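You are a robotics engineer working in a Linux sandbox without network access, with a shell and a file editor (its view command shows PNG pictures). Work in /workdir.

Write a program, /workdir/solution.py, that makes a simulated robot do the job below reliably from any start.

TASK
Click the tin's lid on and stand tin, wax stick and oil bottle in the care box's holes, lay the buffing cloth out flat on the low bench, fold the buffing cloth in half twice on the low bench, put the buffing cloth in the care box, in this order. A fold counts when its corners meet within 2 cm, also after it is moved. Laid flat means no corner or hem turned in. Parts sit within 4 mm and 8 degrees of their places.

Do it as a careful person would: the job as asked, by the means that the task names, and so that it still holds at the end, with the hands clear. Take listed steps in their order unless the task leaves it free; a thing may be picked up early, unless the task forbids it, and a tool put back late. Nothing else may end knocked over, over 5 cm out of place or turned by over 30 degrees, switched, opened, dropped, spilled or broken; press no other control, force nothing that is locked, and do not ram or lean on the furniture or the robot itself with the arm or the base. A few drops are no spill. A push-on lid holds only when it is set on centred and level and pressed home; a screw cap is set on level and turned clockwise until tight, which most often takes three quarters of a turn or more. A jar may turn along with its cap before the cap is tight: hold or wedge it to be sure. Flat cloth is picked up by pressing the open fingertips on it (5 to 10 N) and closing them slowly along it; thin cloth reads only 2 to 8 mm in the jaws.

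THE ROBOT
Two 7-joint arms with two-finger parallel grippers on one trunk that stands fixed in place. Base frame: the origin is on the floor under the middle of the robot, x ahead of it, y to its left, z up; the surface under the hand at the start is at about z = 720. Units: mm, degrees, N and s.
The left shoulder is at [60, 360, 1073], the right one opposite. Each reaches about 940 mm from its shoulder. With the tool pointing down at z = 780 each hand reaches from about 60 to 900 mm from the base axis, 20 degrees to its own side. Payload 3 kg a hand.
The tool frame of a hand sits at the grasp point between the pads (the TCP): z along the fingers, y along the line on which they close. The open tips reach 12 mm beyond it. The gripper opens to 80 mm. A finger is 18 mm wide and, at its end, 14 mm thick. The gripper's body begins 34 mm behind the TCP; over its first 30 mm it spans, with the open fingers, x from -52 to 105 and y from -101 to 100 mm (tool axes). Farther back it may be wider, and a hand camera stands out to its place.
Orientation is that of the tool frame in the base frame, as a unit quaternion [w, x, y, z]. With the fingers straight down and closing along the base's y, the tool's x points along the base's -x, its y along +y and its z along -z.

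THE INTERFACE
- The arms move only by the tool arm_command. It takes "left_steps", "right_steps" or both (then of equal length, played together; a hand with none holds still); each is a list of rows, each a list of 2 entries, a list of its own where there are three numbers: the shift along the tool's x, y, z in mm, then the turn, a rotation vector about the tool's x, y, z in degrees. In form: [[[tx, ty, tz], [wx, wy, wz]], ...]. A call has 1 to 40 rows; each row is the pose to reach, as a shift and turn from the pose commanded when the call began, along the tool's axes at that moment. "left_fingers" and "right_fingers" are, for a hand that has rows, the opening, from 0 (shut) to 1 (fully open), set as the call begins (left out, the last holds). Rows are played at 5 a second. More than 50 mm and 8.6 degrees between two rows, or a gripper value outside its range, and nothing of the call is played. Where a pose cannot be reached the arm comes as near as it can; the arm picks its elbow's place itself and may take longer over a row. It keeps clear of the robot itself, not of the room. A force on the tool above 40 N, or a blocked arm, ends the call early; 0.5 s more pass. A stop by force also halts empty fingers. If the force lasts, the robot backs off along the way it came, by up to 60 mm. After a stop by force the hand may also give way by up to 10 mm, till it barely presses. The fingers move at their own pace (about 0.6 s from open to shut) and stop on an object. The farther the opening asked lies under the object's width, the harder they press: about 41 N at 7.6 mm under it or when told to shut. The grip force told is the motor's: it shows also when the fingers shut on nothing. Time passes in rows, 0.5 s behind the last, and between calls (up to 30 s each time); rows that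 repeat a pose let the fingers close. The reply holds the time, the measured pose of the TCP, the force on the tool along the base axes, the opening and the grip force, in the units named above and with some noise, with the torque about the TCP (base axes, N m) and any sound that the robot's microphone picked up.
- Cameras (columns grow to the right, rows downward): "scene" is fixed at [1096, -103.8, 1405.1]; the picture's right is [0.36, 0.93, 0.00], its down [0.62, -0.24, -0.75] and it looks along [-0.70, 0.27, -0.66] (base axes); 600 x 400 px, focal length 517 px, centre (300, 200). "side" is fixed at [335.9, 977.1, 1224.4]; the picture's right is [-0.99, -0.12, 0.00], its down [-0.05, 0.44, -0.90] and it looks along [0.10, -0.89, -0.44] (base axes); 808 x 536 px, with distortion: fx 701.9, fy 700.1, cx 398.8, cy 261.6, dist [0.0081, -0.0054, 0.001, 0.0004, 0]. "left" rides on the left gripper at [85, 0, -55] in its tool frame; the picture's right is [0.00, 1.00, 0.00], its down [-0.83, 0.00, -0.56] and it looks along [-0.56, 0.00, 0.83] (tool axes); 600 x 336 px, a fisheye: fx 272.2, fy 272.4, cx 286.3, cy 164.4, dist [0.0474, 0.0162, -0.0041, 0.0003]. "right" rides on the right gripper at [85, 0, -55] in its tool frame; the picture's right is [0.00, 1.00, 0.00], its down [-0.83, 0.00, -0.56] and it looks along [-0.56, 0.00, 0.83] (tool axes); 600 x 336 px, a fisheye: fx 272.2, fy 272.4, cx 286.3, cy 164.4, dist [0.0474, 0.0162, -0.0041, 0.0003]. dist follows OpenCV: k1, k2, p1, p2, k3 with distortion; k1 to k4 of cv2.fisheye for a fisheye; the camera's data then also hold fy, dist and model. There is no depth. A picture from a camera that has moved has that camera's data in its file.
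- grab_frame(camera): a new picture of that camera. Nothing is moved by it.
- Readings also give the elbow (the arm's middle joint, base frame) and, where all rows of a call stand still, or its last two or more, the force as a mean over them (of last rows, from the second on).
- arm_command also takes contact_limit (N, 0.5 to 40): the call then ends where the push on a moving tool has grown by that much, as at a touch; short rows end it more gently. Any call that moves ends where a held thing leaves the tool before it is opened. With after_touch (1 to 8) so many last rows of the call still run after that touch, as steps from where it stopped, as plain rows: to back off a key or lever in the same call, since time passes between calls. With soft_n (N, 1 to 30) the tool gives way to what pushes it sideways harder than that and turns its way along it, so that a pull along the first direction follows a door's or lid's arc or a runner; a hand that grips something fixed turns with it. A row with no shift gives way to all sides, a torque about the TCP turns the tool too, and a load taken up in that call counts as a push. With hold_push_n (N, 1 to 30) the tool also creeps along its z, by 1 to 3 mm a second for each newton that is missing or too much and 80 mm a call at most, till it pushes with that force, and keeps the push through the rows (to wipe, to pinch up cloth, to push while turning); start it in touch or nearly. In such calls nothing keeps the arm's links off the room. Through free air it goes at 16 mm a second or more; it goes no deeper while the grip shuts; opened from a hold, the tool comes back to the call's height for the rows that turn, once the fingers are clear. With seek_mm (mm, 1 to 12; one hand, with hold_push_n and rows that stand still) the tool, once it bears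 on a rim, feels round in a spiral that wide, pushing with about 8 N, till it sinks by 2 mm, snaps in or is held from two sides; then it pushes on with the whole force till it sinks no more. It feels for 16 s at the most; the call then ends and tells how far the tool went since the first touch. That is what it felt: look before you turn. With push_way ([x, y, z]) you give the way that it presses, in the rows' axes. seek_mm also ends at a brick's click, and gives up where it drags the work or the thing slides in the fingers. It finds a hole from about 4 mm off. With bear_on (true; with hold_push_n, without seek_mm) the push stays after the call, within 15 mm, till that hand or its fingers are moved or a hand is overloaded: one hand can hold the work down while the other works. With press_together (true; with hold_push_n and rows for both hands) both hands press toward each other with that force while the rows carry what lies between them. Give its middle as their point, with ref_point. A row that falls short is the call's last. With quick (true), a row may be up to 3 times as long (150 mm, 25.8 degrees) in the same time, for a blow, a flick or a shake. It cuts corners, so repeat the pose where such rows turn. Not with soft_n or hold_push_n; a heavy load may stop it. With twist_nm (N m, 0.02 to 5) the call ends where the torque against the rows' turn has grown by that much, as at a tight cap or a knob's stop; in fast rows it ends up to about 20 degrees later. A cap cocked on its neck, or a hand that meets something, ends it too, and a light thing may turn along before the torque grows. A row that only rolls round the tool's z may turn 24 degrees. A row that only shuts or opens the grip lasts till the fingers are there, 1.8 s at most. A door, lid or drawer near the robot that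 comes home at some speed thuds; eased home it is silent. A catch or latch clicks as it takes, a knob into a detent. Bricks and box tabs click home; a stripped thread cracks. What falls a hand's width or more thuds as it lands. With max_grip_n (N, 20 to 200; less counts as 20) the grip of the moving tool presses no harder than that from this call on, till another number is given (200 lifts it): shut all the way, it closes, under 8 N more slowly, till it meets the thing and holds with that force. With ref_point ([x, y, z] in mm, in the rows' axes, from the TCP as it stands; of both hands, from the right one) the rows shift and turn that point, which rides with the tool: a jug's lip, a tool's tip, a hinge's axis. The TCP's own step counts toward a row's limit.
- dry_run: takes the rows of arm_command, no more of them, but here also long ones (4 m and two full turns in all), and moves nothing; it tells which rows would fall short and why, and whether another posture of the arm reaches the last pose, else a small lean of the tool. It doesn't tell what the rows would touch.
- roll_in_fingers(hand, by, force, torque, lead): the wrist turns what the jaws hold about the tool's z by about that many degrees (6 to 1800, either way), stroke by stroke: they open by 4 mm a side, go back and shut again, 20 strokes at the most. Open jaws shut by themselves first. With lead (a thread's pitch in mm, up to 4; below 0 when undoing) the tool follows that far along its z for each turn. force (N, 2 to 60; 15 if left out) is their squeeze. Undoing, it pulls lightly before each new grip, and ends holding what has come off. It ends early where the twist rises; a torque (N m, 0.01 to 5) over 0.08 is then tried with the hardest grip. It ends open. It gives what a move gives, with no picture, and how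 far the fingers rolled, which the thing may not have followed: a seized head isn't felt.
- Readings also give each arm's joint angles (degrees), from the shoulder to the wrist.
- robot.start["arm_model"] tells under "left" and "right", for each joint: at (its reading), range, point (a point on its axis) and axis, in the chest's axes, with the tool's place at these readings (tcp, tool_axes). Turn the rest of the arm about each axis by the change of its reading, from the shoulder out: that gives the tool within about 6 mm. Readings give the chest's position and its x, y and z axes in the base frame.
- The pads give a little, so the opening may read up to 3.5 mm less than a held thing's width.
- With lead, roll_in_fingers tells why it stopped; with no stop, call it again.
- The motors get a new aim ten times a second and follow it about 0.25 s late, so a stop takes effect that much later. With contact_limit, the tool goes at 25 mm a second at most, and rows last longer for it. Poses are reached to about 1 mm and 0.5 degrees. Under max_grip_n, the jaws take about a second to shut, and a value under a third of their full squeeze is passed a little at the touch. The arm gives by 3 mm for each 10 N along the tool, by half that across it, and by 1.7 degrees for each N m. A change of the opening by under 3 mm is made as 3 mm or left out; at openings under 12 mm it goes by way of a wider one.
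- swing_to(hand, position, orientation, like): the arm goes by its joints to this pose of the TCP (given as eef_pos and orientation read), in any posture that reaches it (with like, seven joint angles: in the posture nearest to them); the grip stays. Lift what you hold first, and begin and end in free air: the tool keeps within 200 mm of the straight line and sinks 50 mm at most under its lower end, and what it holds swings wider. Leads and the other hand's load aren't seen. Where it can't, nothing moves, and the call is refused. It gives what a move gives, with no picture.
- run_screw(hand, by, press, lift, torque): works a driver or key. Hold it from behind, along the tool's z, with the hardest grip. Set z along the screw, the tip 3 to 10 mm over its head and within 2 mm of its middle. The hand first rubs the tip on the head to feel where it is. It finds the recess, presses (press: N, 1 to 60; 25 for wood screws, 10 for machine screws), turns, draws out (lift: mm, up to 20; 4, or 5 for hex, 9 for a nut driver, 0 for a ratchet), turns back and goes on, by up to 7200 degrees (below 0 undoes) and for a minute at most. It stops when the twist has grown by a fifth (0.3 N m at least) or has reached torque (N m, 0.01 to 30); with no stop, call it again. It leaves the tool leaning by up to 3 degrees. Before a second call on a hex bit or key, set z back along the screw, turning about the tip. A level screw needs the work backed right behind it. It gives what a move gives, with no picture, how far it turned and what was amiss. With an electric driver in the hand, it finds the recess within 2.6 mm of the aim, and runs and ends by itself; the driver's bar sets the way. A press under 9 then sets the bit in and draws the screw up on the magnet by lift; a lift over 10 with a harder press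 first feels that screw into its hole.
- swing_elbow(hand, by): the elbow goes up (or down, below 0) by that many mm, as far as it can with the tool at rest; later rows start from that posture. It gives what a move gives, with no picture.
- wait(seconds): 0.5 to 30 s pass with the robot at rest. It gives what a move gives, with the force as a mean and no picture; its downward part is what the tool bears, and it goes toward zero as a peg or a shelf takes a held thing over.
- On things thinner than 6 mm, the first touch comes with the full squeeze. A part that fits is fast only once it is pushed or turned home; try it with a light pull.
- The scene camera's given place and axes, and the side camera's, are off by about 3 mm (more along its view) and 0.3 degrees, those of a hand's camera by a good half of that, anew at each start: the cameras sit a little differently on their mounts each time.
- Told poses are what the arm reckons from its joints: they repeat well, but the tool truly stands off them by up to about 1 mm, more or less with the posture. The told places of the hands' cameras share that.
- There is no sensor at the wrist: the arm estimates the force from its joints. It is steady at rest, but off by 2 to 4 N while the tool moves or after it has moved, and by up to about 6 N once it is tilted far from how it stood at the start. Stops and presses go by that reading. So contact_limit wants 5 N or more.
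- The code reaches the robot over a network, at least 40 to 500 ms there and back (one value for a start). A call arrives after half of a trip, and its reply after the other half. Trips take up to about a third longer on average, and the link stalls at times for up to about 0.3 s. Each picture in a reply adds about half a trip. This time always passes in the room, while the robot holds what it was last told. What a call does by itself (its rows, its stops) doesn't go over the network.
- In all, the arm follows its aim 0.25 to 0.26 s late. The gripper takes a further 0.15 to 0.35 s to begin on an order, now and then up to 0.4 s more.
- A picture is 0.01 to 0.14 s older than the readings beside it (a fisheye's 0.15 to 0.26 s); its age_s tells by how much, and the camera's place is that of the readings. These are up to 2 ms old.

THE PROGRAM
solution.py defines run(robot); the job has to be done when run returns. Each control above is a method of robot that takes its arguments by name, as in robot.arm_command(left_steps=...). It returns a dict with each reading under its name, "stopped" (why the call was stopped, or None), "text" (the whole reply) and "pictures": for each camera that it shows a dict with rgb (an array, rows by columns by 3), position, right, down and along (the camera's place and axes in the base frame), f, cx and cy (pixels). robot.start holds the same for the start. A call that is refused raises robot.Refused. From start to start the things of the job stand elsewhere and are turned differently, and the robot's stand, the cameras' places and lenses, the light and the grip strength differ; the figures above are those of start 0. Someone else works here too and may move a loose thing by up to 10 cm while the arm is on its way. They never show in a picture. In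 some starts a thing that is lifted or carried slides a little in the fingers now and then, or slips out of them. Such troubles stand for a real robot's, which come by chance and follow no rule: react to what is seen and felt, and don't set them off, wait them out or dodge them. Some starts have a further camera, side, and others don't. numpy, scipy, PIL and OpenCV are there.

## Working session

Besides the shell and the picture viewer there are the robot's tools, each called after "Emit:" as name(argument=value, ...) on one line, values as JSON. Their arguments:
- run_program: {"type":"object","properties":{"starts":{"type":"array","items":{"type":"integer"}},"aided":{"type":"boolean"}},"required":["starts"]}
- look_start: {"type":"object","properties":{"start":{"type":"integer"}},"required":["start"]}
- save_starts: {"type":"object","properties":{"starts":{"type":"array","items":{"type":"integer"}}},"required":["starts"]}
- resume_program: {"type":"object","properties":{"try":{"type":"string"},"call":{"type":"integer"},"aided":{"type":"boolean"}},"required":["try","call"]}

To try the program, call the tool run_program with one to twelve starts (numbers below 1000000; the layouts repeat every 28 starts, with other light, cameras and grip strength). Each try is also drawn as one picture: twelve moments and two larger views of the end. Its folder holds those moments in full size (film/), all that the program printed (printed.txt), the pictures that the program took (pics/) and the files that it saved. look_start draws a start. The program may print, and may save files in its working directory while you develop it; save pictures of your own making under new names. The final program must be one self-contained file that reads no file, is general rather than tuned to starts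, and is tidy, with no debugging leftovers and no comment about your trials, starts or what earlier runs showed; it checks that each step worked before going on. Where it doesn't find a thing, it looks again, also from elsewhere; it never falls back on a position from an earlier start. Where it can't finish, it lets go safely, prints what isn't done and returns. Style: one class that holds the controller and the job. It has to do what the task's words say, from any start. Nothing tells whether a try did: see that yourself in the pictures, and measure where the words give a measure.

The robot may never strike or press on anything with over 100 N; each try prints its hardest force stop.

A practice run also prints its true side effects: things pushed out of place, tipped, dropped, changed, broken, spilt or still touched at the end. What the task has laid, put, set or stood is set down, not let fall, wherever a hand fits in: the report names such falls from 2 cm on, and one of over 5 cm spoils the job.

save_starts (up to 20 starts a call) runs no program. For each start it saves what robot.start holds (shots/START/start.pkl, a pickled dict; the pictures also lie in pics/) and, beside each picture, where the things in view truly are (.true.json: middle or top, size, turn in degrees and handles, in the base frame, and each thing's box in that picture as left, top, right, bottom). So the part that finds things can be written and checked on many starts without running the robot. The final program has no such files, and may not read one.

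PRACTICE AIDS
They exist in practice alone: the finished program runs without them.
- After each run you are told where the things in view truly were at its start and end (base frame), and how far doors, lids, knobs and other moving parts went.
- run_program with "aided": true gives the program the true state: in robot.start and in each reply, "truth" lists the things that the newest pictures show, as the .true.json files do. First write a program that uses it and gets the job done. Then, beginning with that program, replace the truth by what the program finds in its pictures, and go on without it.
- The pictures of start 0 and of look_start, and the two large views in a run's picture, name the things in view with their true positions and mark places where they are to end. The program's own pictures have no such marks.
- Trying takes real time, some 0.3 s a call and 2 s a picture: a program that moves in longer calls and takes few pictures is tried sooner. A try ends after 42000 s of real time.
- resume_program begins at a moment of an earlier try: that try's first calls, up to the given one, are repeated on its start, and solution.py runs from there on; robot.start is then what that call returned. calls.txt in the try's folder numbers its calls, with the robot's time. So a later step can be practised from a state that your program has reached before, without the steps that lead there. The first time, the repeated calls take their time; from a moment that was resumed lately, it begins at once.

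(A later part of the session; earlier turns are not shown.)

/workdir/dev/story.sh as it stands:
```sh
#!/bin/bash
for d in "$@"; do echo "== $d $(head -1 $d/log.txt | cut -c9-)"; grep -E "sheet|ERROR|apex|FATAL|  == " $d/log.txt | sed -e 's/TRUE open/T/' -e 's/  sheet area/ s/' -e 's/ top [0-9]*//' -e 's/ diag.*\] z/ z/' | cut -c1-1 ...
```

Emit:
run_program(starts=[168,170,171,172,173,175,177,179,180,185,188,191], aided=true)

```text
start 168: the program ran to its end; ended at 1028 s after 538 calls; force stops 2, the hardest at 40 N; side effects: none; picture: runs/021_start168/film.png
truly, at the start (base frame, mm): polish tin middle [378.0, 172.0, 754.0], turned -50.0 degrees; wax stick middle [545.0, 138.0, 768.0], turned -82.0 degrees; oil bottle middle [600.0, 138.0, 783.0], turned -90.0 degrees; polish lid middle [488.0, 138.0, 743.0], turned -90.0 degrees; buffing cloth middle [473.0, 325.0, 741.0], its own corners [[433.0, 428.0, 721.0], [475.0, 312.0, 721.0], [546.0, 234.0, 721.0], [396.0, 324.0, 721.0]], 22% lying open; low bench top [633.0, 340.0, 720.0], turned -90.0 degrees; care box top [500.0, -119.0, 743.0], turned -90.0 degrees; care box middle [500.0, -80.0, 757.0], turned -90.0 degrees; care kit board middle [500.0, -30.0, 735.0], turned -90.0 degrees
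truly, at the end (base frame, mm): polish tin middle [436.0, 35.0, 760.0], turned -156.0 degrees; wax stick middle [510.0, 36.0, 774.0], turned -90.0 degrees; oil bottle middle [571.0, 36.0, 789.0], turned -90.0 degrees; polish lid middle [436.0, 35.0, 775.0], turned -108.0 degrees; buffing cloth middle [580.0, 390.0, 728.0], its own corners [[667.0, 227.0, 721.0], [665.0, 522.0, 724.0], [436.0, 557.0, 721.0], [509.0, 298.0, 721.0]], 56% lying open; low bench top [633.0, 340.0, 720.0], turned -90.0 degrees; care box top [500.0, -119.0, 743.0], turned -90.0 degrees
truly, parts that move: first castor wheel turns from 0 (shut) to 360 (open) degrees: -0 at the start, -0 to -0 on the way, -0 at the end; first castor fork turns from 0 (shut) to 360 (open) degrees: 0 at the start, 0 to 0 on the way, 0 at the end

start 170: the program ran to its end; ended at 964 s after 547 calls; force stops 0; side effects: none; picture: runs/021_start170/film.png
truly, at the start (base frame, mm): polish tin middle [387.0, 305.0, 747.0], turned 119.0 degrees; wax stick middle [545.0, 238.0, 768.0], turned -82.0 degrees; oil bottle middle [600.0, 238.0, 783.0], turned -90.0 degrees; polish lid middle [488.0, 238.0, 743.0], turned -90.0 degrees; buffing cloth middle [499.0, 516.0, 742.0], its own corners [[466.0, 627.0, 721.0], [498.0, 487.0, 721.0], [589.0, 458.0, 774.0], [418.0, 545.0, 721.0]], 18% lying open; low bench top [633.0, 440.0, 720.0], turned -90.0 degrees; care box top [500.0, -19.0, 743.0], turned -90.0 degrees; care box middle [500.0, 20.0, 757.0], turned -90.0 degrees; care kit board middle [500.0, 70.0, 735.0], turned -90.0 degrees
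truly, at the end (base frame, mm): polish tin middle [434.0, 135.0, 760.0], turned 62.0 degrees; wax stick middle [540.0, 278.0, 747.0], turned 113.0 degrees; oil bottle middle [600.0, 238.0, 783.0], turned -90.0 degrees; polish lid middle [434.0, 135.0, 775.0], turned -108.0 degrees; buffing cloth middle [543.0, 482.0, 728.0], its own corners [[545.0, 679.0, 725.0], [570.0, 342.0, 736.0], [562.0, 322.0, 735.0], [494.0, 601.0, 730.0]], 35% lying open; low bench top [633.0, 440.0, 720.0], turned -90.0 degrees; care box top [500.0, -19.0, 743.0], turned -90.0 degrees
truly, parts that move: first castor wheel turns from 0 (shut) to 360 (open) degrees: -0 at the start, -0 to -0 on the way, -0 at the end; first castor fork turns from 0 (shut) to 360 (open) degrees: 0 at the start, 0 to 0 on the way, 0 at the end

start 171: the program ran to its end; ended at 974 s after 569 calls; force stops 0; side effects: none; picture: runs/021_start171/film.png
truly, at the start (base frame, mm): polish tin middle [410.0, 188.0, 754.0], turned -90.0 degrees; wax stick middle [322.0, 234.0, 730.0], turned 25.0 degrees; oil bottle middle [600.0, 188.0, 783.0], turned -90.0 degrees; polish lid middle [488.0, 188.0, 743.0], turned -90.0 degrees; buffing cloth middle [558.0, 426.0, 739.0], its own corners [[560.0, 554.0, 735.0], [554.0, 419.0, 721.0], [558.0, 301.0, 721.0], [495.0, 476.0, 721.0]], 27% lying open; low bench top [633.0, 390.0, 720.0], turned -90.0 degrees; care box top [500.0, -69.0, 743.0], turned -90.0 degrees; care box middle [500.0, -30.0, 757.0], turned -90.0 degrees; care kit board middle [500.0, 20.0, 735.0], turned -90.0 degrees; folded orange t-shirt middle [520.0, 861.0, 749.0], turned -89.0 degrees; folded orange t-shirt middle [526.0, 853.0, 729.0], turned -91.0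 degrees
truly, at the end (base frame, mm): polish tin middle [436.0, 85.0, 760.0], turned -109.0 degrees; wax stick middle [509.0, 85.0, 774.0], turned 90.0 degrees; oil bottle middle [571.0, 87.0, 789.0], turned -90.0 degrees; polish lid middle [436.0, 85.0, 775.0], turned -109.0 degrees; buffing cloth middle [523.0, 444.0, 725.0], its own corners [[585.0, 275.0, 721.0], [563.0, 618.0, 723.0], [436.0, 609.0, 725.0], [445.0, 266.0, 721.0]], 60% lying open; low bench top [633.0, 390.0, 720.0], turned -90.0 degrees; care box top [500.0, -69.0, 743.0], turned -90.0 degrees
truly, parts that move: first castor wheel turns from 0 (shut) to 360 (open) degrees: -0 at the start, -0 to -0 on the way, -0 at the end; first castor fork turns from 0 (shut) to 360 (open) degrees: 0 at the start, 0 to 0 on the way, 0 at the end

start 172: the program ran to its end; ended at 965 s after 566 calls; force stops 1, the hardest at 40 N; side effects: none; picture: runs/021_start172/film.png
truly, at the start (base frame, mm): polish tin middle [343.0, 223.0, 746.0], turned 2.0 degrees; wax stick middle [495.0, 138.0, 768.0], turned -82.0 degrees; oil bottle middle [550.0, 138.0, 783.0], turned -90.0 degrees; polish lid middle [438.0, 138.0, 743.0], turned -90.0 degrees; buffing cloth middle [469.0, 338.0, 743.0], its own corners [[430.0, 453.0, 723.0], [473.0, 330.0, 721.0], [519.0, 229.0, 721.0], [374.0, 350.0, 722.0]], 25% lying open; low bench top [582.0, 340.0, 720.0], turned -90.0 degrees; care box top [450.0, -119.0, 743.0], turned -90.0 degrees; care box middle [450.0, -80.0, 757.0], turned -90.0 degrees; care kit board middle [450.0, -30.0, 735.0], turned -90.0 degrees
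truly, at the end (base frame, mm): polish tin middle [386.0, 35.0, 760.0], turned 24.0 degrees; wax stick middle [459.0, 36.0, 774.0], turned 180.0 degrees; oil bottle middle [521.0, 35.0, 789.0], turned -93.0 degrees; polish lid middle [386.0, 35.0, 775.0], turned -108.0 degrees; buffing cloth middle [583.0, 397.0, 724.0], its own corners [[445.0, 223.0, 721.0], [449.0, 567.0, 721.0], [657.0, 570.0, 725.0], [660.0, 232.0, 727.0]], 63% lying open; low bench top [582.0, 340.0, 720.0], turned -90.0 degrees; care box top [450.0, -119.0, 743.0], turned -90.0 degrees
truly, parts that move: first castor wheel turns from 0 (shut) to 360 (open) degrees: -0 at the start, -0 to -0 on the way, -0 at the end; first castor fork turns from 0 (shut) to 360 (open) degrees: 0 at the start, 0 to 0 on the way, 0 at the end

start 173: the program ran to its end; ended at 977 s after 539 calls; force stops 3, the hardest at 40 N; side effects: none; picture: runs/021_start173/film.png
truly, at the start (base frame, mm): polish tin middle [360.0, 38.0, 754.0], turned -90.0 degrees; wax stick middle [495.0, 38.0, 768.0], turned -82.0 degrees; oil bottle middle [550.0, 38.0, 783.0], turned -90.0 degrees; polish lid middle [438.0, 38.0, 743.0], turned -90.0 degrees; buffing cloth middle [526.0, 285.0, 745.0], its own corners [[498.0, 404.0, 721.0], [531.0, 267.0, 721.0], [600.0, 194.0, 723.0], [431.0, 279.0, 721.0]], 19% lying open; low bench top [582.0, 240.0, 720.0], turned -90.0 degrees; care box top [450.0, -219.0, 743.0], turned -90.0 degrees; care box middle [450.0, -180.0, 757.0], turned -90.0 degrees; care kit board middle [450.0, -130.0, 735.0], turned -90.0 degrees; folded orange t-shirt middle [470.0, 711.0, 749.0], turned -89.0 degrees; folded orange t-shirt middle [476.0, 703.0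, 729.0], turned -91.0 degrees
truly, at the end (base frame, mm): polish tin middle [384.0, -65.0, 760.0], turned -117.0 degrees; wax stick middle [461.0, -65.0, 774.0], turned -90.0 degrees; oil bottle middle [521.0, -64.0, 789.0], turned -90.0 degrees; polish lid middle [384.0, -65.0, 775.0], turned -118.0 degrees; buffing cloth middle [668.0, 274.0, 726.0], its own corners [[709.0, 457.0, 737.0], [712.0, 135.0, 734.0], [603.0, 84.0, 721.0], [534.0, 408.0, 721.0]], 56% lying open; low bench top [582.0, 240.0, 720.0], turned -90.0 degrees; care box top [450.0, -219.0, 743.0], turned -90.0 degrees; care box middle [450.0, -180.0, 757.0], turned -90.0 degrees; care kit board middle [450.0, -130.0, 735.0], turned -90.0 degrees
truly, parts that move: first castor fork turns from 0 (shut) to 360 (open) degrees: 0 at the start, 0 to 0 on the way, 0 at the end; first castor wheel turns from 0 (shut) to 360 (open) degrees: -0 at the start, -0 to -0 on the way, -0 at the end

start 175: the program ran to its end; ended at 986 s after 501 calls; force stops 0; side effects: none; picture: runs/021_start175/film.png
truly, at the start (base frame, mm): polish tin middle [398.0, 155.0, 747.0], turned 7.0 degrees; wax stick middle [419.0, 90.0, 768.0], turned -20.0 degrees; oil bottle middle [600.0, 88.0, 783.0], turned -90.0 degrees; polish lid middle [488.0, 88.0, 743.0], turned -90.0 degrees; buffing cloth middle [583.0, 351.0, 745.0], its own corners [[543.0, 446.0, 721.0], [598.0, 345.0, 721.0], [693.0, 234.0, 721.0], [533.0, 331.0, 735.0]], 17% lying open; low bench top [633.0, 290.0, 720.0], turned -90.0 degrees; care box top [500.0, -169.0, 743.0], turned -90.0 degrees; care box middle [500.0, -130.0, 757.0], turned -90.0 degrees; care kit board middle [500.0, -80.0, 735.0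], turned -90.0 degrees; folded orange t-shirt middle [520.0, 761.0, 749.0], turned -89.0 degrees; folded orange t-shirt middle [526.0, 753.0, 729.0], turned -91.0 degrees
truly, at the end (base frame, mm): polish tin middle [436.0, -13.0, 760.0], turned -5.0 degrees; wax stick middle [509.0, -13.0, 774.0], turned 0.0 degrees; oil bottle middle [571.0, -14.0, 789.0], turned -90.0 degrees; polish lid middle [436.0, -13.0, 775.0], turned -108.0 degrees; buffing cloth middle [617.0, 344.0, 728.0], its own corners [[503.0, 303.0, 736.0], [501.0, 480.0, 721.0], [696.0, 449.0, 721.0], [739.0, 197.0, 721.0]], 50% lying open; low bench top [633.0, 290.0, 720.0], turned -90.0 degrees; care box top [500.0, -169.0, 743.0], turned -90.0 degrees; care box middle [500.0, -130.0, 757.0], turned -90.0 degrees
truly, parts that move: first castor fork turns from 0 (shut) to 360 (open) degrees: 0 at the start, 0 to 0 on the way, 0 at the end; first castor wheel turns from 0 (shut) to 360 (open) degrees: -0 at the start, -0 to -0 on the way, -0 at the end

start 177: the program ran to its end; ended at 979 s after 499 calls; force stops 0; side effects: none; picture: runs/021_start177/film.png
truly, at the start (base frame, mm): polish tin middle [341.0, 258.0, 754.0], turned -16.0 degrees; wax stick middle [495.0, 238.0, 768.0], turned -82.0 degrees; oil bottle middle [550.0, 238.0, 783.0], turned -90.0 degrees; polish lid middle [438.0, 238.0, 743.0], turned -90.0 degrees; buffing cloth middle [447.0, 421.0, 740.0], its own corners [[417.0, 558.0, 721.0], [459.0, 417.0, 721.0], [501.0, 313.0, 721.0], [376.0, 438.0, 721.0]], 26% lying open; low bench top [583.0, 440.0, 720.0], turned -90.0 degrees; care box top [450.0, -19.0, 743.0], turned -90.0 degrees; care box middle [450.0, 20.0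, 757.0], turned -90.0 degrees; care kit board middle [450.0, 70.0, 735.0], turned -90.0 degrees
truly, at the end (base frame, mm): polish tin middle [383.0, 136.0, 760.0], turned -66.0 degrees; wax stick middle [461.0, 136.0, 774.0], turned -89.0 degrees; oil bottle middle [521.0, 136.0, 789.0], turned -90.0 degrees; polish lid middle [383.0, 136.0, 775.0], turned -120.0 degrees; buffing cloth middle [491.0, 467.0, 728.0], its own corners [[503.0, 325.0, 726.0], [499.0, 637.0, 723.0], [351.0, 628.0, 725.0], [376.0, 305.0, 721.0]], 59% lying open; low bench top [583.0, 440.0, 720.0], turned -90.0 degrees; care box top [450.0, -19.0, 743.0], turned -90.0 degrees
truly, parts that move: first castor wheel turns from 0 (shut) to 360 (open) degrees: -0 at the start, -0 to -0 on the way, -0 at the end; first castor fork turns from 0 (shut) to 360 (open) degrees: 0 at the start, 0 to 0 on the way, 0 at the end

start 179: the program ran to its end; ended at 4219 s after 2878 calls; force stops 0; side effects: none; picture: runs/021_start179/film.png
truly, at the start (base frame, mm): polish tin middle [350.0, 126.0, 754.0], turned 21.0 degrees; wax stick middle [495.0, 88.0, 768.0], turned -82.0 degrees; oil bottle middle [550.0, 88.0, 783.0], turned -90.0 degrees; polish lid middle [438.0, 88.0, 743.0], turned -90.0 degrees; buffing cloth middle [489.0, 269.0, 746.0], its own corners [[442.0, 369.0, 729.0], [496.0, 264.0, 721.0], [560.0, 146.0, 721.0], [393.0, 271.0, 727.0]], 19% lying open; low bench top [583.0, 290.0, 720.0], turned -90.0 degrees; care box top [450.0, -169.0, 743.0], turned -90.0 degrees; care box middle [450.0, -130.0, 757.0], turned -90.0 degrees; care kit board middle [450.0, -80.0, 735.0], turned -90.0 degrees
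truly, at the end (base frame, mm): polish tin middle [387.0, -14.0, 760.0], turned -97.0 degrees; wax stick middle [461.0, -15.0, 774.0], turned -90.0 degrees; oil bottle middle [521.0, -15.0, 789.0], turned -90.0 degrees; polish lid middle [387.0, -14.0, 775.0], turned -113.0 degrees; buffing cloth middle [515.0, 337.0, 721.0], its own corners [[333.0, 163.0, 721.0], [687.0, 156.0, 721.0], [695.0, 504.0, 721.0], [344.0, 521.0, 723.0]], 99% lying open; low bench top [583.0, 290.0, 720.0], turned -90.0 degrees; care box top [451.0, -170.0, 743.0], turned -90.0 degrees; folded orange t-shirt middle [476.0, 753.0, 729.0], turned -91.0 degrees; folded orange t-shirt middle [470.0, 761.0, 749.0], turned -89.0 degrees; care box middle [451.0, -131.0, 757.0], turned -90.0 degrees
truly, parts that move: first castor wheel turns from 0 (shut) to 360 (open) degrees: -0 at the start, -0 to -0 on the way, -0 at the end; first castor fork turns from 0 (shut) to 360 (open) degrees: 0 at the start, 0 to 0 on the way, 0 at the end

start 180: the program ran to its end; ended at 973 s after 509 calls; force stops 0; side effects: none; picture: runs/021_start180/film.png
truly, at the start (base frame, mm): polish tin middle [343.0, 108.0, 747.0], turned 160.0 degrees; wax stick middle [495.0, 38.0, 768.0], turned -82.0 degrees; oil bottle middle [550.0, 38.0, 783.0], turned -90.0 degrees; polish lid middle [438.0, 38.0, 743.0], turned -90.0 degrees; buffing cloth middle [504.0, 318.0, 746.0], its own corners [[484.0, 436.0, 721.0], [525.0, 320.0, 721.0], [561.0, 200.0, 721.0], [465.0, 312.0, 731.0]], 16% lying open; low bench top [582.0, 240.0, 720.0], turned -90.0 degrees; care box top [450.0, -219.0, 743.0], turned -90.0 degrees; care box middle [450.0, -180.0, 757.0], turned -90.0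 degrees; care kit board middle [450.0, -130.0, 735.0], turned -90.0 degrees
truly, at the end (base frame, mm): polish tin middle [384.0, -65.0, 760.0], turned 118.0 degrees; wax stick middle [461.0, -64.0, 774.0], turned -90.0 degrees; oil bottle middle [521.0, -64.0, 789.0], turned -90.0 degrees; polish lid middle [384.0, -65.0, 775.0], turned -105.0 degrees; buffing cloth middle [500.0, 172.0, 731.0], its own corners [[657.0, 199.0, 721.0], [677.0, 207.0, 730.0], [422.0, 137.0, 749.0], [372.0, 171.0, 763.0]], 28% lying open; low bench top [582.0, 240.0, 720.0], turned -90.0 degrees; care box top [450.0, -219.0, 743.0], turned -90.0 degrees; care box middle [450.0, -180.0, 757.0], turned -90.0 degrees; care kit board middle [450.0, -130.0, 735.0], turned -90.0 degrees
truly, parts that move: first castor wheel turns from 0 (shut) to 360 (open) degrees: -0 at the start, -0 to -0 on the way, -0 at the end; first castor fork turns from 0 (shut) to 360 (open) degrees: 0 at the start, 0 to 0 on the way, 0 at the end

start 185: the program ran to its end; ended at 968 s after 494 calls; force stops 0; side effects: none; picture: runs/021_start185/film.png
truly, at the start (base frame, mm): polish tin middle [407.0, 68.0, 754.0], turned -90.0 degrees; wax stick middle [545.0, 38.0, 768.0], turned -82.0 degrees; oil bottle middle [600.0, 38.0, 783.0], turned -90.0 degrees; polish lid middle [488.0, 38.0, 743.0], turned -90.0 degrees; buffing cloth middle [485.0, 270.0, 738.0], its own corners [[451.0, 365.0, 721.0], [489.0, 250.0, 721.0], [615.0, 134.0, 721.0], [400.0, 308.0, 721.0]], 27% lying open; low bench top [633.0, 240.0, 720.0], turned -90.0 degrees; care box top [500.0, -219.0, 743.0], turned -90.0 degrees; care box middle [500.0, -180.0, 757.0], turned -90.0 degrees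; care kit board middle [500.0, -130.0, 735.0], turned -90.0 degrees
truly, at the end (base frame, mm): polish tin middle [437.0, -65.0, 760.0], turned 152.0 degrees; wax stick middle [511.0, -64.0, 774.0], turned -90.0 degrees; oil bottle middle [571.0, -64.0, 789.0], turned -90.0 degrees; polish lid middle [437.0, -65.0, 775.0], turned -113.0 degrees; buffing cloth middle [612.0, 290.0, 722.0], its own corners [[785.0, 114.0, 721.0], [786.0, 465.0, 727.0], [449.0, 466.0, 721.0], [440.0, 116.0, 721.0]], 96% lying open; low bench top [633.0, 240.0, 720.0], turned -90.0 degrees; care box top [501.0, -220.0, 743.0], turned -90.0 degrees; care box middle [500.0, -181.0, 757.0], turned -90.0 degrees; care kit board middle [500.0, -130.0, 735.0], turned -90.0 degrees
truly, parts that move: first castor wheel turns from 0 (shut) to 360 (open) degrees: -0 at the start, -0 to -0 on the way, -0 at the end; first castor fork turns from 0 (shut) to 360 (open) degrees: 0 at the start, 0 to 0 on the way, 0 at the end

start 188: the program ran to its end; ended at 1017 s after 538 calls; force stops 0; side effects: none; picture: runs/021_start188/film.png
truly, at the start (base frame, mm): polish tin middle [410.0, 188.0, 754.0], turned -90.0 degrees; wax stick middle [320.0, 192.0, 730.0], turned -139.0 degrees; oil bottle middle [600.0, 188.0, 783.0], turned -90.0 degrees; polish lid middle [488.0, 188.0, 743.0], turned -90.0 degrees; buffing cloth middle [559.0, 348.0, 743.0], its own corners [[529.0, 470.0, 727.0], [572.0, 335.0, 721.0], [631.0, 250.0, 766.0], [504.0, 351.0, 721.0]], 19% lying open; low bench top [633.0, 390.0, 720.0], turned -90.0 degrees; care box top [500.0, -69.0, 743.0], turned -90.0 degrees; care box middle [500.0, -30.0, 757.0], turned -90.0 degrees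; care kit board middle [500.0, 20.0, 735.0], turned -90.0 degrees
truly, at the end (base frame, mm): polish tin middle [436.0, 87.0, 760.0], turned -108.0 degrees; wax stick middle [510.0, 86.0, 774.0], turned -90.0 degrees; oil bottle middle [572.0, 87.0, 789.0], turned -90.0 degrees; polish lid middle [436.0, 87.0, 775.0], turned -109.0 degrees; buffing cloth middle [535.0, 454.0, 724.0], its own corners [[564.0, 280.0, 722.0], [612.0, 618.0, 726.0], [383.0, 625.0, 721.0], [427.0, 284.0, 728.0]], 66% lying open; low bench top [633.0, 390.0, 720.0], turned -90.0 degrees; care box top [500.0, -69.0, 743.0], turned -90.0 degrees
truly, parts that move: first castor wheel turns from 0 (shut) to 360 (open) degrees: -0 at the start, -0 to -0 on the way, -0 at the end; first castor fork turns from 0 (shut) to 360 (open) degrees: 0 at the start, 0 to 0 on the way, 0 at the end

start 191: the program ran to its end; ended at 1013 s after 582 calls; force stops 8, the hardest at 40 N; side effects: none; picture: runs/021_start191/film.png
truly, at the start (base frame, mm): polish tin middle [283.0, 206.0, 746.0], turned 63.0 degrees; wax stick middle [495.0, 138.0, 768.0], turned -82.0 degrees; oil bottle middle [550.0, 138.0, 783.0], turned -90.0 degrees; polish lid middle [438.0, 138.0, 743.0], turned -90.0 degrees; buffing cloth middle [525.0, 361.0, 740.0], its own corners [[498.0, 438.0, 721.0], [536.0, 347.0, 721.0], [567.0, 214.0, 721.0], [465.0, 430.0, 721.0]], 24% lying open; low bench top [582.0, 340.0, 720.0], turned -90.0 degrees; care box top [450.0, -119.0, 743.0], turned -90.0 degrees; care box middle [450.0, -80.0, 757.0], turned -90.0 degrees; care kit board middle [450.0, -30.0, 735.0], turned -90.0 degrees
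truly, at the end (base frame, mm): polish tin middle [386.0, 35.0, 760.0], turned -65.0 degrees; wax stick middle [461.0, 36.0, 774.0], turned -89.0 degrees; oil bottle middle [522.0, 36.0, 789.0], turned -90.0 degrees; polish lid middle [386.0, 35.0, 775.0], turned -108.0 degrees; buffing cloth middle [546.0, 397.0, 725.0], its own corners [[647.0, 551.0, 736.0], [477.0, 551.0, 721.0], [364.0, 246.0, 721.0], [684.0, 239.0, 736.0]], 74% lying open; low bench top [582.0, 340.0, 720.0], turned -90.0 degrees; care box top [450.0, -119.0, 743.0], turned -90.0 degrees
truly, parts that move: first castor wheel turns from 0 (shut) to 360 (open) degrees: -0 at the start, -0 to -0 on the way, -0 at the end; first castor fork turns from 0 (shut) to 360 (open) degrees: 0 at the start, 0 to 0 on the way, 0 at the end
```

```bash
cd /workdir && dev/story.sh runs/021_start1{68,70,71,72,73,75} | cut -c1-150
```

```text
== runs/021_start168 =2.1 rt=6 n=1 swing at [ 500. -360. 1100.] err [-0.4 -0.3  0.2] 0.2 F [-2. -1. -1.] op 80.0 J [0, -20, 0, 135, 0, 65, 0]  
 s 0.22 [213.  51. 244. 132.] stray 51 [] T 0.22 sides [123, 105, 175, 110] z [1, 1, 1, 1]
ERROR the cloth was missed
 s 0.23 [171. 176. 252.  90.] stray 35 [] T 0.23 sides [147, 95, 169, 129] z [1, 1, 1, 1]
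ERROR the cloth was missed
 s 0.25 [196. 164. 248.  96.] stray 39 [] T 0.25 sides [158, 110, 191, 136] z [1, 1, 1, 1]
ERROR the cloth was missed
 s 0.24 [197. 167. 244.  97.] stray 43 [] T 0.25 sides [159, 113, 196, 138] z [1, 1, 1, 1]
ERROR stopped in row 2 (left hand): the held thing left the tool; the commanded pose is now the measured one
 s 0.24 [190. 168. 242.  99.] stray 43 [] T 0.25 sides [161, 112, 195, 145] z [1, 1, 1, 1]
    apex [581. 446. 722.] from held 296 length 315
 s 0.60 [349. 215. 349. 200.] stray 8 ['out'] T 0.61 sides [180, 344, 221, 353] z [1, 9, 2, 6]
 s 0.96 [348. 336. 343. 330.] stray 7 ['in'] T 0.95 sides [333, 348, 340, 353] z [1, 1, 2, 2]
 s 1.01 [353. 350. 346. 346.] stray 5 ['smooth'] T 1.00 sides [353, 350, 353, 358] z [1, 1, 2, 3]
  == flat
  == variant {'first': 32, 'push': 8, 'inset': 11, 'w2': 46, 'w3': 36}
  == folded 350.0 [173. 354. 171. 360.] stray 4 T 0.51 sides [12, 351, 12, 358] z [3, 1, 1, 5]
  == folded 175.0 [174. 179. 189. 138.] stray 36 T 0.27 sides [154, 95, 148, 18] z [1, 1, 1, 2]
ERROR the cloth is not folded evenly
 s 0.28 [174. 178. 187. 135.] stray 34 [] T 0.27 sides [154, 95, 148, 18] z [1, 1, 1, 2]
ERROR the cloth was missed
 s 0.27 [159. 172. 186. 141.] stray 34 [] T 0.26 sides [148, 96, 151, 17] z [1, 1, 1, 2]
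ERROR the cloth was missed
 s 0.27 [169. 175. 180. 144.] stray 34 [] T 0.27 sides [154, 97, 153, 21] z [1, 1, 1, 2]
    apex [572. 344. 722.] from held 224 length 365
 s 0.65 [329. 201. 352. 246.] stray 15 ['out'] T 0.64 sides [163, 282, 171, 337] z [1, 4, 3, 1]
 s 0.64 [339. 213. 359. 226.] stray 20 ['out'] T 0.62 sides [157, 338, 174, 345] z [4, 1, 16, 2]
 s 0.91 [345. 305. 347. 328.] stray 7 ['in'] T 0.90 sides [334, 350, 309, 351] z [2, 1, 1, 1]
 s 1.00 [348. 345. 350. 349.] stray 5 ['smooth'] T 0.98 sides [354, 353, 349, 353] z [2, 2, 1, 1]
  == flat
  == variant {'first': 32, 'push': 12, 'inset': 11, 'w2': 43, 'w3': 44}
  == folded 350.0 [167. 354. 170. 361.] stray 6 T 0.48 sides [7, 354, 9, 355] z [1, 3, 2, 1]
  == folded 175.0 [170. 184. 206. 182.] stray 13 T 0.29 sides [70, 30, 96, 20] z [1, 1, 3, 1]
ERROR the cloth is not folded evenly
 s 0.29 [171. 183. 203. 174.] stray 15 [] T 0.29 sides [70, 30, 96, 20] z [1, 1, 3, 1]
ERROR stopped in row 2 (left hand): the held thing left the tool; the commanded pose is now the measured one
 s 0.28 [170. 187. 189. 178.] stray 14 [] T 0.28 sides [73, 31, 91, 19] z [1, 1, 1, 1]
    apex [521. 373. 722.] from held 201 length 390
 s 0.55 [267. 246. 303. 223.] stray 25 ['out'] T 0.56 sides [295, 232, 269, 173] z [1, 4, 1, 1]
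FATAL time
== runs/021_start170 =2.1 rt=4 n=1 swing at [ 500. -360. 1100.] err [-0.4  0.1  0.5] 0.3 F [-0.  1. -1.] op 80.1 J [0, -20, 0, 136, 0, 64, 0]  
ERROR the stick is no longer in its place
ERROR the stick is no longer in its place
ERROR the stick is no longer in its place
FATAL step(*arguments)
 s 0.18 [177. 199.  83. 155.] stray 36 [] T 0.18 sides [144, 109, 199, 95] z [1, 1, 54, 1]
    apex [438. 406. 722.] from held 108 length 335
ERROR no neighbouring corner came out
 s 0.29 [ 17. 346.  96. 345.] stray 63 [] T 0.29 sides [126, 211, 318, 64] z [2, 1, -4, 30]
    apex [552. 504. 722.] from held 257 length 274
 s 0.56 [344. 202. 356. 159.] stray 17 ['out'] T 0.56 sides [332, 97, 347, 131] z [14, 7, 6, 1]
 s 0.95 [348. 301. 349. 335.] stray 14 ['in'] T 0.95 sides [345, 337, 341, 297] z [1, 1, 1, 1]
ERROR stopped in row 2 (left hand): the arm was blocked (arm near the other arm); the commanded pose is now the measured one
ERROR (drop) stopped in row 1 (left hand): the arm was blocked (arm near the other arm); the commanded pose is now the measured one
 s 1.00 [353. 332. 342. 352.] stray 16 ['smooth'] T 1.00 sides [348, 354, 342, 339] z [1, 1, 1, 1]
 s 1.01 [361. 335. 344. 350.] stray 16 ['smooth'] T 1.00 sides [348, 354, 344, 342] z [1, 1, 1, 1]
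 s 1.01 [358. 336. 344. 350.] stray 15 ['smooth'] T 0.98 sides [348, 355, 344, 341] z [1, 1, 1, 1]
 s 0.56 [343. 179. 361. 202.] stray 13 ['out'] T 0.56 sides [348, 83, 333, 93] z [1, 6, 1, 10]
 s 0.96 [346. 321. 348. 332.] stray 11 ['in'] T 0.95 sides [351, 335, 342, 327] z [1, 3, 2, 11]
 s 1.01 [351. 338. 351. 349.] stray 12 ['smooth'] T 1.00 sides [356, 354, 343, 344] z [1, 5, 1, 11]
ERROR stopped in row 2 (left hand): the arm was blocked (arm near the other arm); the commanded pose is now the measured one
 s 1.01 [353. 340. 349. 353.] stray 11 ['smooth'] T 1.00 sides [357, 355, 343, 344] z [1, 5, 1, 11]
ERROR an arm fell short
 s 1.02 [354. 334. 350. 355.] stray 11 ['smooth'] T 1.00 sides [355, 354, 343, 342] z [-7, 5, 1, 11]
 s 0.59 [350. 186. 357. 200.] stray 18 ['out'] T 0.59 sides [349, 108, 338, 98] z [2, 3, 2, 10]
 s 0.90 [356. 282. 349. 321.] stray 13 ['in'] T 0.89 sides [352, 329, 337, 273] z [1, 1, 1, 8]
 s 0.51 [350. 112. 358. 200.] stray 30 ['out'] T 0.51 sides [336, 90, 319, 44] z [1, 1, 1, 11]
 s 0.82 [333. 258. 345. 322.] stray 16 ['in'] T 0.82 sides [344, 330, 343, 232] z [1, 1, 1, 11]
 s 0.49 [354. 108. 356. 196.] stray 36 ['out'] T 0.49 sides [341, 110, 338, 55] z [4, 1, 3, 1]
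    apex [570. 512. 722.] from held 276 length 280
 s 0.35 [347. 107. 331. 100.] stray 33 ['out'] T 0.35 sides [338, 22, 287, 93] z [5, 16, 15, 10]
FATAL time
== runs/021_start171 =2.1 rt=6 n=1 swing at [ 500. -361. 1100.] err [-0.3 -0.8  0.4] 0.3 F [-1.  1. -2.] op 80.1 J [0, -20, 0, 136, 0, 64, 0]  
 s 0.28 [212.  66. 278. 170.] stray 26 [] T 0.27 sides [136, 118, 186, 102] z [15, 1, 1, 1]
ERROR the cloth was missed
 s 0.29 [236.  67. 270. 171.] stray 37 [] T 0.28 sides [155, 108, 193, 136] z [21, 1, 1, 1]
    apex [552. 481. 722.] from held 276 length 339
 s 0.60 [350. 215. 348. 193.] stray 9 ['out'] T 0.60 sides [152, 341, 191, 352] z [1, 7, 5, 9]
 s 0.97 [352. 337. 342. 338.] stray 6 ['in'] T 0.95 sides [343, 347, 340, 354] z [1, 2, 1, 5]
 s 1.01 [353. 350. 345. 350.] stray 6 ['smooth'] T 0.99 sides [356, 348, 353, 357] z [1, 2, 1, 6]
  == flat
  == variant {'first': 32, 'push': 8, 'inset': 15, 'w2': 43, 'w3': 36}
  == folded 350.0 [173. 354. 171. 359.] stray 4 T 0.51 sides [7, 350, 12, 356] z [2, 1, 1, 7]
  == folded 175.0 [172. 174. 205. 181.] stray 22 T 0.29 sides [148, 55, 127, 15] z [1, 1, 1, 7]
ERROR the cloth is not folded evenly
 s 0.29 [171. 173. 202. 180.] stray 19 [] T 0.29 sides [148, 55, 127, 15] z [1, 1, 1, 7]
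ERROR the cloth was missed
 s 0.29 [174. 174. 197. 180.] stray 13 [] T 0.29 sides [147, 54, 127, 16] z [1, 1, 1, 6]
    apex [552. 475. 722.] from held 272 length 336
 s 0.67 [341. 243. 345. 253.] stray 26 ['out'] T 0.66 sides [330, 232, 347, 254] z [8, 11, 1, 5]
 s 0.97 [348. 332. 344. 341.] stray 6 ['in'] T 0.95 sides [346, 338, 352, 344] z [1, 3, 1, 5]
 s 1.02 [355. 349. 348. 342.] stray 9 ['smooth'] T 0.99 sides [349, 354, 357, 355] z [1, 3, 1, 5]
 s 1.02 [352. 349. 347. 356.] stray 6 ['smooth'] T 0.99 sides [349, 354, 357, 355] z [1, 3, 1, 5]
  == flat
  == variant {'first': 32, 'push': 12, 'inset': 15, 'w2': 50, 'w3': 44}
  == folded 350.0 [172. 352. 172. 359.] stray 3 T 0.50 sides [351, 14, 356, 8] z [1, 1, 2, 6]
  == folded 175.0 [179. 169. 237. 175.] stray 33 T 0.29 sides [56, 139, 18, 123] z [1, 4, 1, 1]
ERROR the cloth is not folded evenly
 s 0.30 [179. 167. 231. 171.] stray 32 [] T 0.29 sides [56, 139, 18, 123] z [1, 4, 1, 1]
    apex [531. 447. 722.] from held 235 length 349
 s 0.52 [261. 202. 314. 213.] stray 47 ['out'] T 0.52 sides [315, 174, 249, 132] z [1, 7, 1, 1]
 s 0.59 [341. 188. 294. 298.] stray 43 ['out'] T 0.58 sides [343, 145, 297, 283] z [5, 1, 2, 1]
 s 0.61 [355. 198. 336. 222.] stray 14 ['out'] T 0.60 sides [344, 127, 343, 140] z [1, 3, 5, 1]
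FATAL time
== runs/021_start172 =2.4 rt=6 n=1 swing at [ 500. -359. 1100.] err [0.2 0.7 0.2] 0.3 F [2. 1. 1.] op 80.0 J [0, -20, 0, 136, 0, 64, 0]  
ERROR stopped in row 4 (left hand): the held thing left the tool; the commanded pose is now the measured one
 s 0.25 [231.  56. 258. 151.] stray 46 [] T 0.25 sides [130, 111, 189, 117] z [3, 1, 1, 2]
    apex [528. 437. 722.] from held 256 length 286
 s 0.66 [343. 220. 350. 230.] stray 12 ['out'] T 0.66 sides [331, 218, 350, 219] z [6, 4, 1, 5]
 s 0.95 [348. 326. 343. 331.] stray 8 ['in'] T 0.94 sides [346, 334, 355, 332] z [3, 1, 1, 1]
 s 1.01 [354. 346. 343. 338.] stray 11 ['smooth'] T 1.00 sides [347, 355, 358, 351] z [3, 1, 2, 2]
 s 1.01 [355. 345. 343. 340.] stray 10 ['smooth'] T 1.00 sides [346, 354, 359, 352] z [3, 1, 2, 2]
 s 1.01 [353. 346. 343. 346.] stray 7 ['smooth'] T 1.00 sides [346, 355, 359, 351] z [3, 1, 2, 2]
  == flat
  == variant {'first': 40, 'push': 12, 'inset': 15, 'w2': 46, 'w3': 36}
  == folded 350.0 [172. 355. 171. 363.] stray 4 T 0.51 sides [348, 8, 357, 15] z [1, 5, 8, 3]
  == folded 175.0 [172. 179. 221. 154.] stray 28 T 0.30 sides [87, 172, 23, 163] z [1, 1, 1, 2]
ERROR the cloth is not folded evenly
 s 0.31 [172. 180. 217. 153.] stray 26 [] T 0.30 sides [87, 172, 23, 163] z [1, 1, 1, 2]
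    apex [438. 257. 722.] from held 63 length 342
ERROR no neighbouring corner came out
 s 0.35 [ 62. 330. 126. 336.] stray 60 [] T 0.34 sides [259, 245, 102, 53] z [42, 1, 26, 1]
    apex [472. 387. 722.] from held 184 length 280
ERROR no neighbouring corner came out
 s 0.28 [ 13. 343. 134. 316.] stray 47 [] T 0.27 sides [52, 106, 334, 271] z [34, 1, 12, 1]
    apex [510. 353. 722.] from held 180 length 278
ERROR no neighbouring corner came out
 s 0.48 [317. 108. 289. 279.] stray 37 [] T 0.46 sides [232, 223, 198, 248] z [18, 22, 28, 1]
    apex [566. 449. 722.] from held 289 length 250
 s 0.63 [337. 228. 349. 216.] stray 17 ['out'] T 0.63 sides [344, 208, 338, 215] z [1, 1, 5, 7]
FATAL time
== runs/021_start173 =2.4 rt=5 n=1 swing at [ 501. -359. 1100.] err [0.6 0.7 0.4] 0.3 F [-1. -0.  0.] op 80.1 J [0, -20, 0, 135, 0, 65, 0]  
 s 0.19 [192.  61. 225. 159.] stray 31 [] T 0.19 sides [141, 100, 189, 142] z [1, 1, 3, 1]
ERROR stopped in row 2 (left hand): the held thing left the tool; the commanded pose is now the measured one
 s 0.20 [196.  60. 239. 160.] stray 28 [] T 0.21 sides [141, 113, 195, 154] z [2, 1, 4, 2]
ERROR stopped in row 2 (left hand): the held thing left the tool; the commanded pose is now the measured one
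 s 0.21 [212.  71. 236. 162.] stray 31 [] T 0.22 sides [147, 114, 200, 176] z [1, 1, 8, 1]
    apex [602. 271. 722.] from held 205 length 381
 s 0.57 [231. 243. 325. 252.] stray 54 ['out'] T 0.57 sides [333, 220, 255, 142] z [1, 1, 1, 1]
    apex [684. 303. 722.] from held 288 length 376
 s 0.68 [350. 239. 345. 199.] stray 31 ['out'] T 0.69 sides [334, 227, 326, 181] z [2, 1, 1, 1]
 s 0.80 [362. 285. 342. 262.] stray 11 ['in'] T 0.79 sides [347, 241, 345, 220] z [1, 5, 1, 1]
 s 0.49 [339. 169. 353. 153.] stray 20 ['out'] T 0.49 sides [341, 144, 331, 119] z [10, 1, 4, 2]
    apex [656. 307. 722.] from held 269 length 247
 s 0.42 [336. 189. 368.  79.] stray 30 ['out'] T 0.43 sides [341, 167, 329, 83] z [1, 5, 1, 2]
    apex [666. 255. 722.] from held 246 length 276
 s 0.29 [352. 160. 327.  61.] stray 52 ['out'] T 0.30 sides [165, 193, 284, 133] z [8, 15, 1, 1]
ERROR the cloth was missed
 s 0.31 [364. 167. 317.  57.] stray 61 [] T 0.32 sides [165, 185, 268, 135] z [7, 16, 1, 1]
    apex [604. 311. 722.] from held 236 length 210
 s 0.51 [339. 195. 350. 124.] stray 30 ['out'] T 0.51 sides [315, 105, 324, 174] z [1, 1, 7, 1]
 s 0.59 [337. 213. 344. 194.] stray 18 ['out'] T 0.60 sides [333, 168, 342, 190] z [15, 12, 1, 1]
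 s 0.90 [354. 313. 337. 315.] stray 10 ['in'] T 0.90 sides [336, 289, 340, 315] z [8, 26, 1, 1]
 s 0.92 [348. 332. 339. 313.] stray 12 ['smooth'] T 0.92 sides [337, 282, 339, 335] z [8, 26, 1, 1]
 s 0.92 [349. 333. 338. 312.] stray 11 ['smooth'] T 0.92 sides [336, 283, 340, 335] z [8, 27, 1, 1]
ERROR an arm fell short
 s 0.92 [348. 331. 339. 310.] stray 14 ['smooth'] T 0.91 sides [339, 278, 338, 335] z [8, 27, 1, 1]
 s 0.65 [350. 219. 354. 217.] stray 10 ['out'] T 0.65 sides [343, 165, 336, 179] z [1, 2, 3, 10]
 s 0.78 [353. 271. 343. 251.] stray 13 ['in'] T 0.77 sides [345, 228, 345, 245] z [4, 1, 5, 11]
 s 0.55 [333. 214. 350. 155.] stray 26 ['out'] T 0.56 sides [322, 121, 331, 182] z [17, 14, 1, 1]
FATAL time
== runs/021_start175 =1.8 rt=4 n=1 swing at [ 500. -360. 1100.] err [ 0.1 -0.2 -0.1] 0.3 F [-2. -0. -1.] op 80.1 J [0, -20, 0, 136, 0, 64, 0]  
ERROR the open tin is no longer in its place
 s 0.16 [230.  57. 255. 100.] stray 73 [] T 0.17 sides [115, 146, 188, 116] z [1, 1, 1, 15]
    apex [594. 360. 722.] from held 252 length 365
 s 0.51 [271. 221. 327. 208.] stray 41 ['out'] T 0.51 sides [183, 314, 201, 269] z [1, 3, 2, 4]
 s 0.66 [334. 230. 350. 229.] stray 10 ['out'] T 0.66 sides [170, 333, 157, 334] z [5, 1, 1, 3]
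 s 0.75 [354. 261. 355. 249.] stray 11 ['out'] T 0.75 sides [217, 336, 190, 351] z [7, 7, 3, 1]
 s 0.85 [352. 261. 343. 321.] stray 10 ['in'] T 0.84 sides [309, 336, 238, 354] z [1, 12, 1, 1]
ERROR the cloth was missed
 s 0.86 [336. 276. 344. 318.] stray 12 [] T 0.84 sides [310, 337, 252, 341] z [1, 12, 1, 1]
 s 0.65 [334. 198. 359. 244.] stray 20 ['out'] T 0.64 sides [179, 337, 158, 338] z [1, 1, 1, 2]
 s 0.74 [358. 257. 346. 227.] stray 19 ['out'] T 0.73 sides [190, 326, 179, 351] z [5, 4, 3, 1]
 s 0.79 [362. 263. 350. 257.] stray 13 ['in'] T 0.79 sides [227, 342, 243, 350] z [3, 12, 1, 1]
 s 0.52 [355. 187. 356. 151.] stray 9 ['out'] T 0.52 sides [66, 342, 140, 339] z [11, 11, 1, 3]
 s 0.80 [362. 277. 350. 265.] stray 9 ['in'] T 0.78 sides [224, 349, 248, 352] z [16, 1, 3, 5]
 s 0.47 [350. 144. 339. 156.] stray 25 ['out'] T 0.47 sides [101, 336, 83, 342] z [5, 8, 5, 1]
    apex [668. 317. 722.] from held 283 length 234
 s 0.43 [309. 182. 332.  89.] stray 51 ['out'] T 0.43 sides [36, 311, 171, 280] z [3, 33, 12, 1]
    apex [624. 269. 722.] from held 222 length 289
ERROR stopped in row 4 (left hand): the arm was blocked (arm near the other arm); the commanded pose is now the measured one
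ERROR (drop) an arm fell short
ERROR (attempt) rise an arm fell short
ERROR (attempt) park an arm fell short
 s 0.55 [312. 182. 277. 282.] stray 17 [] T 0.54 sides [236, 229, 237, 146] z [14, 5, 6, 2]
 s 0.48 [306. 164. 276. 224.] stray 23 ['out'] T 0.47 sides [304, 209, 250, 147] z [13, 11, 23, 1]
    apex [574. 299. 722.] from held 195 length 371
 s 0.50 [219. 208. 284. 270.] stray 22 ['out'] T 0.50 sides [178, 197, 256, 259] z [16, 1, 1, 1]
FATAL time
```

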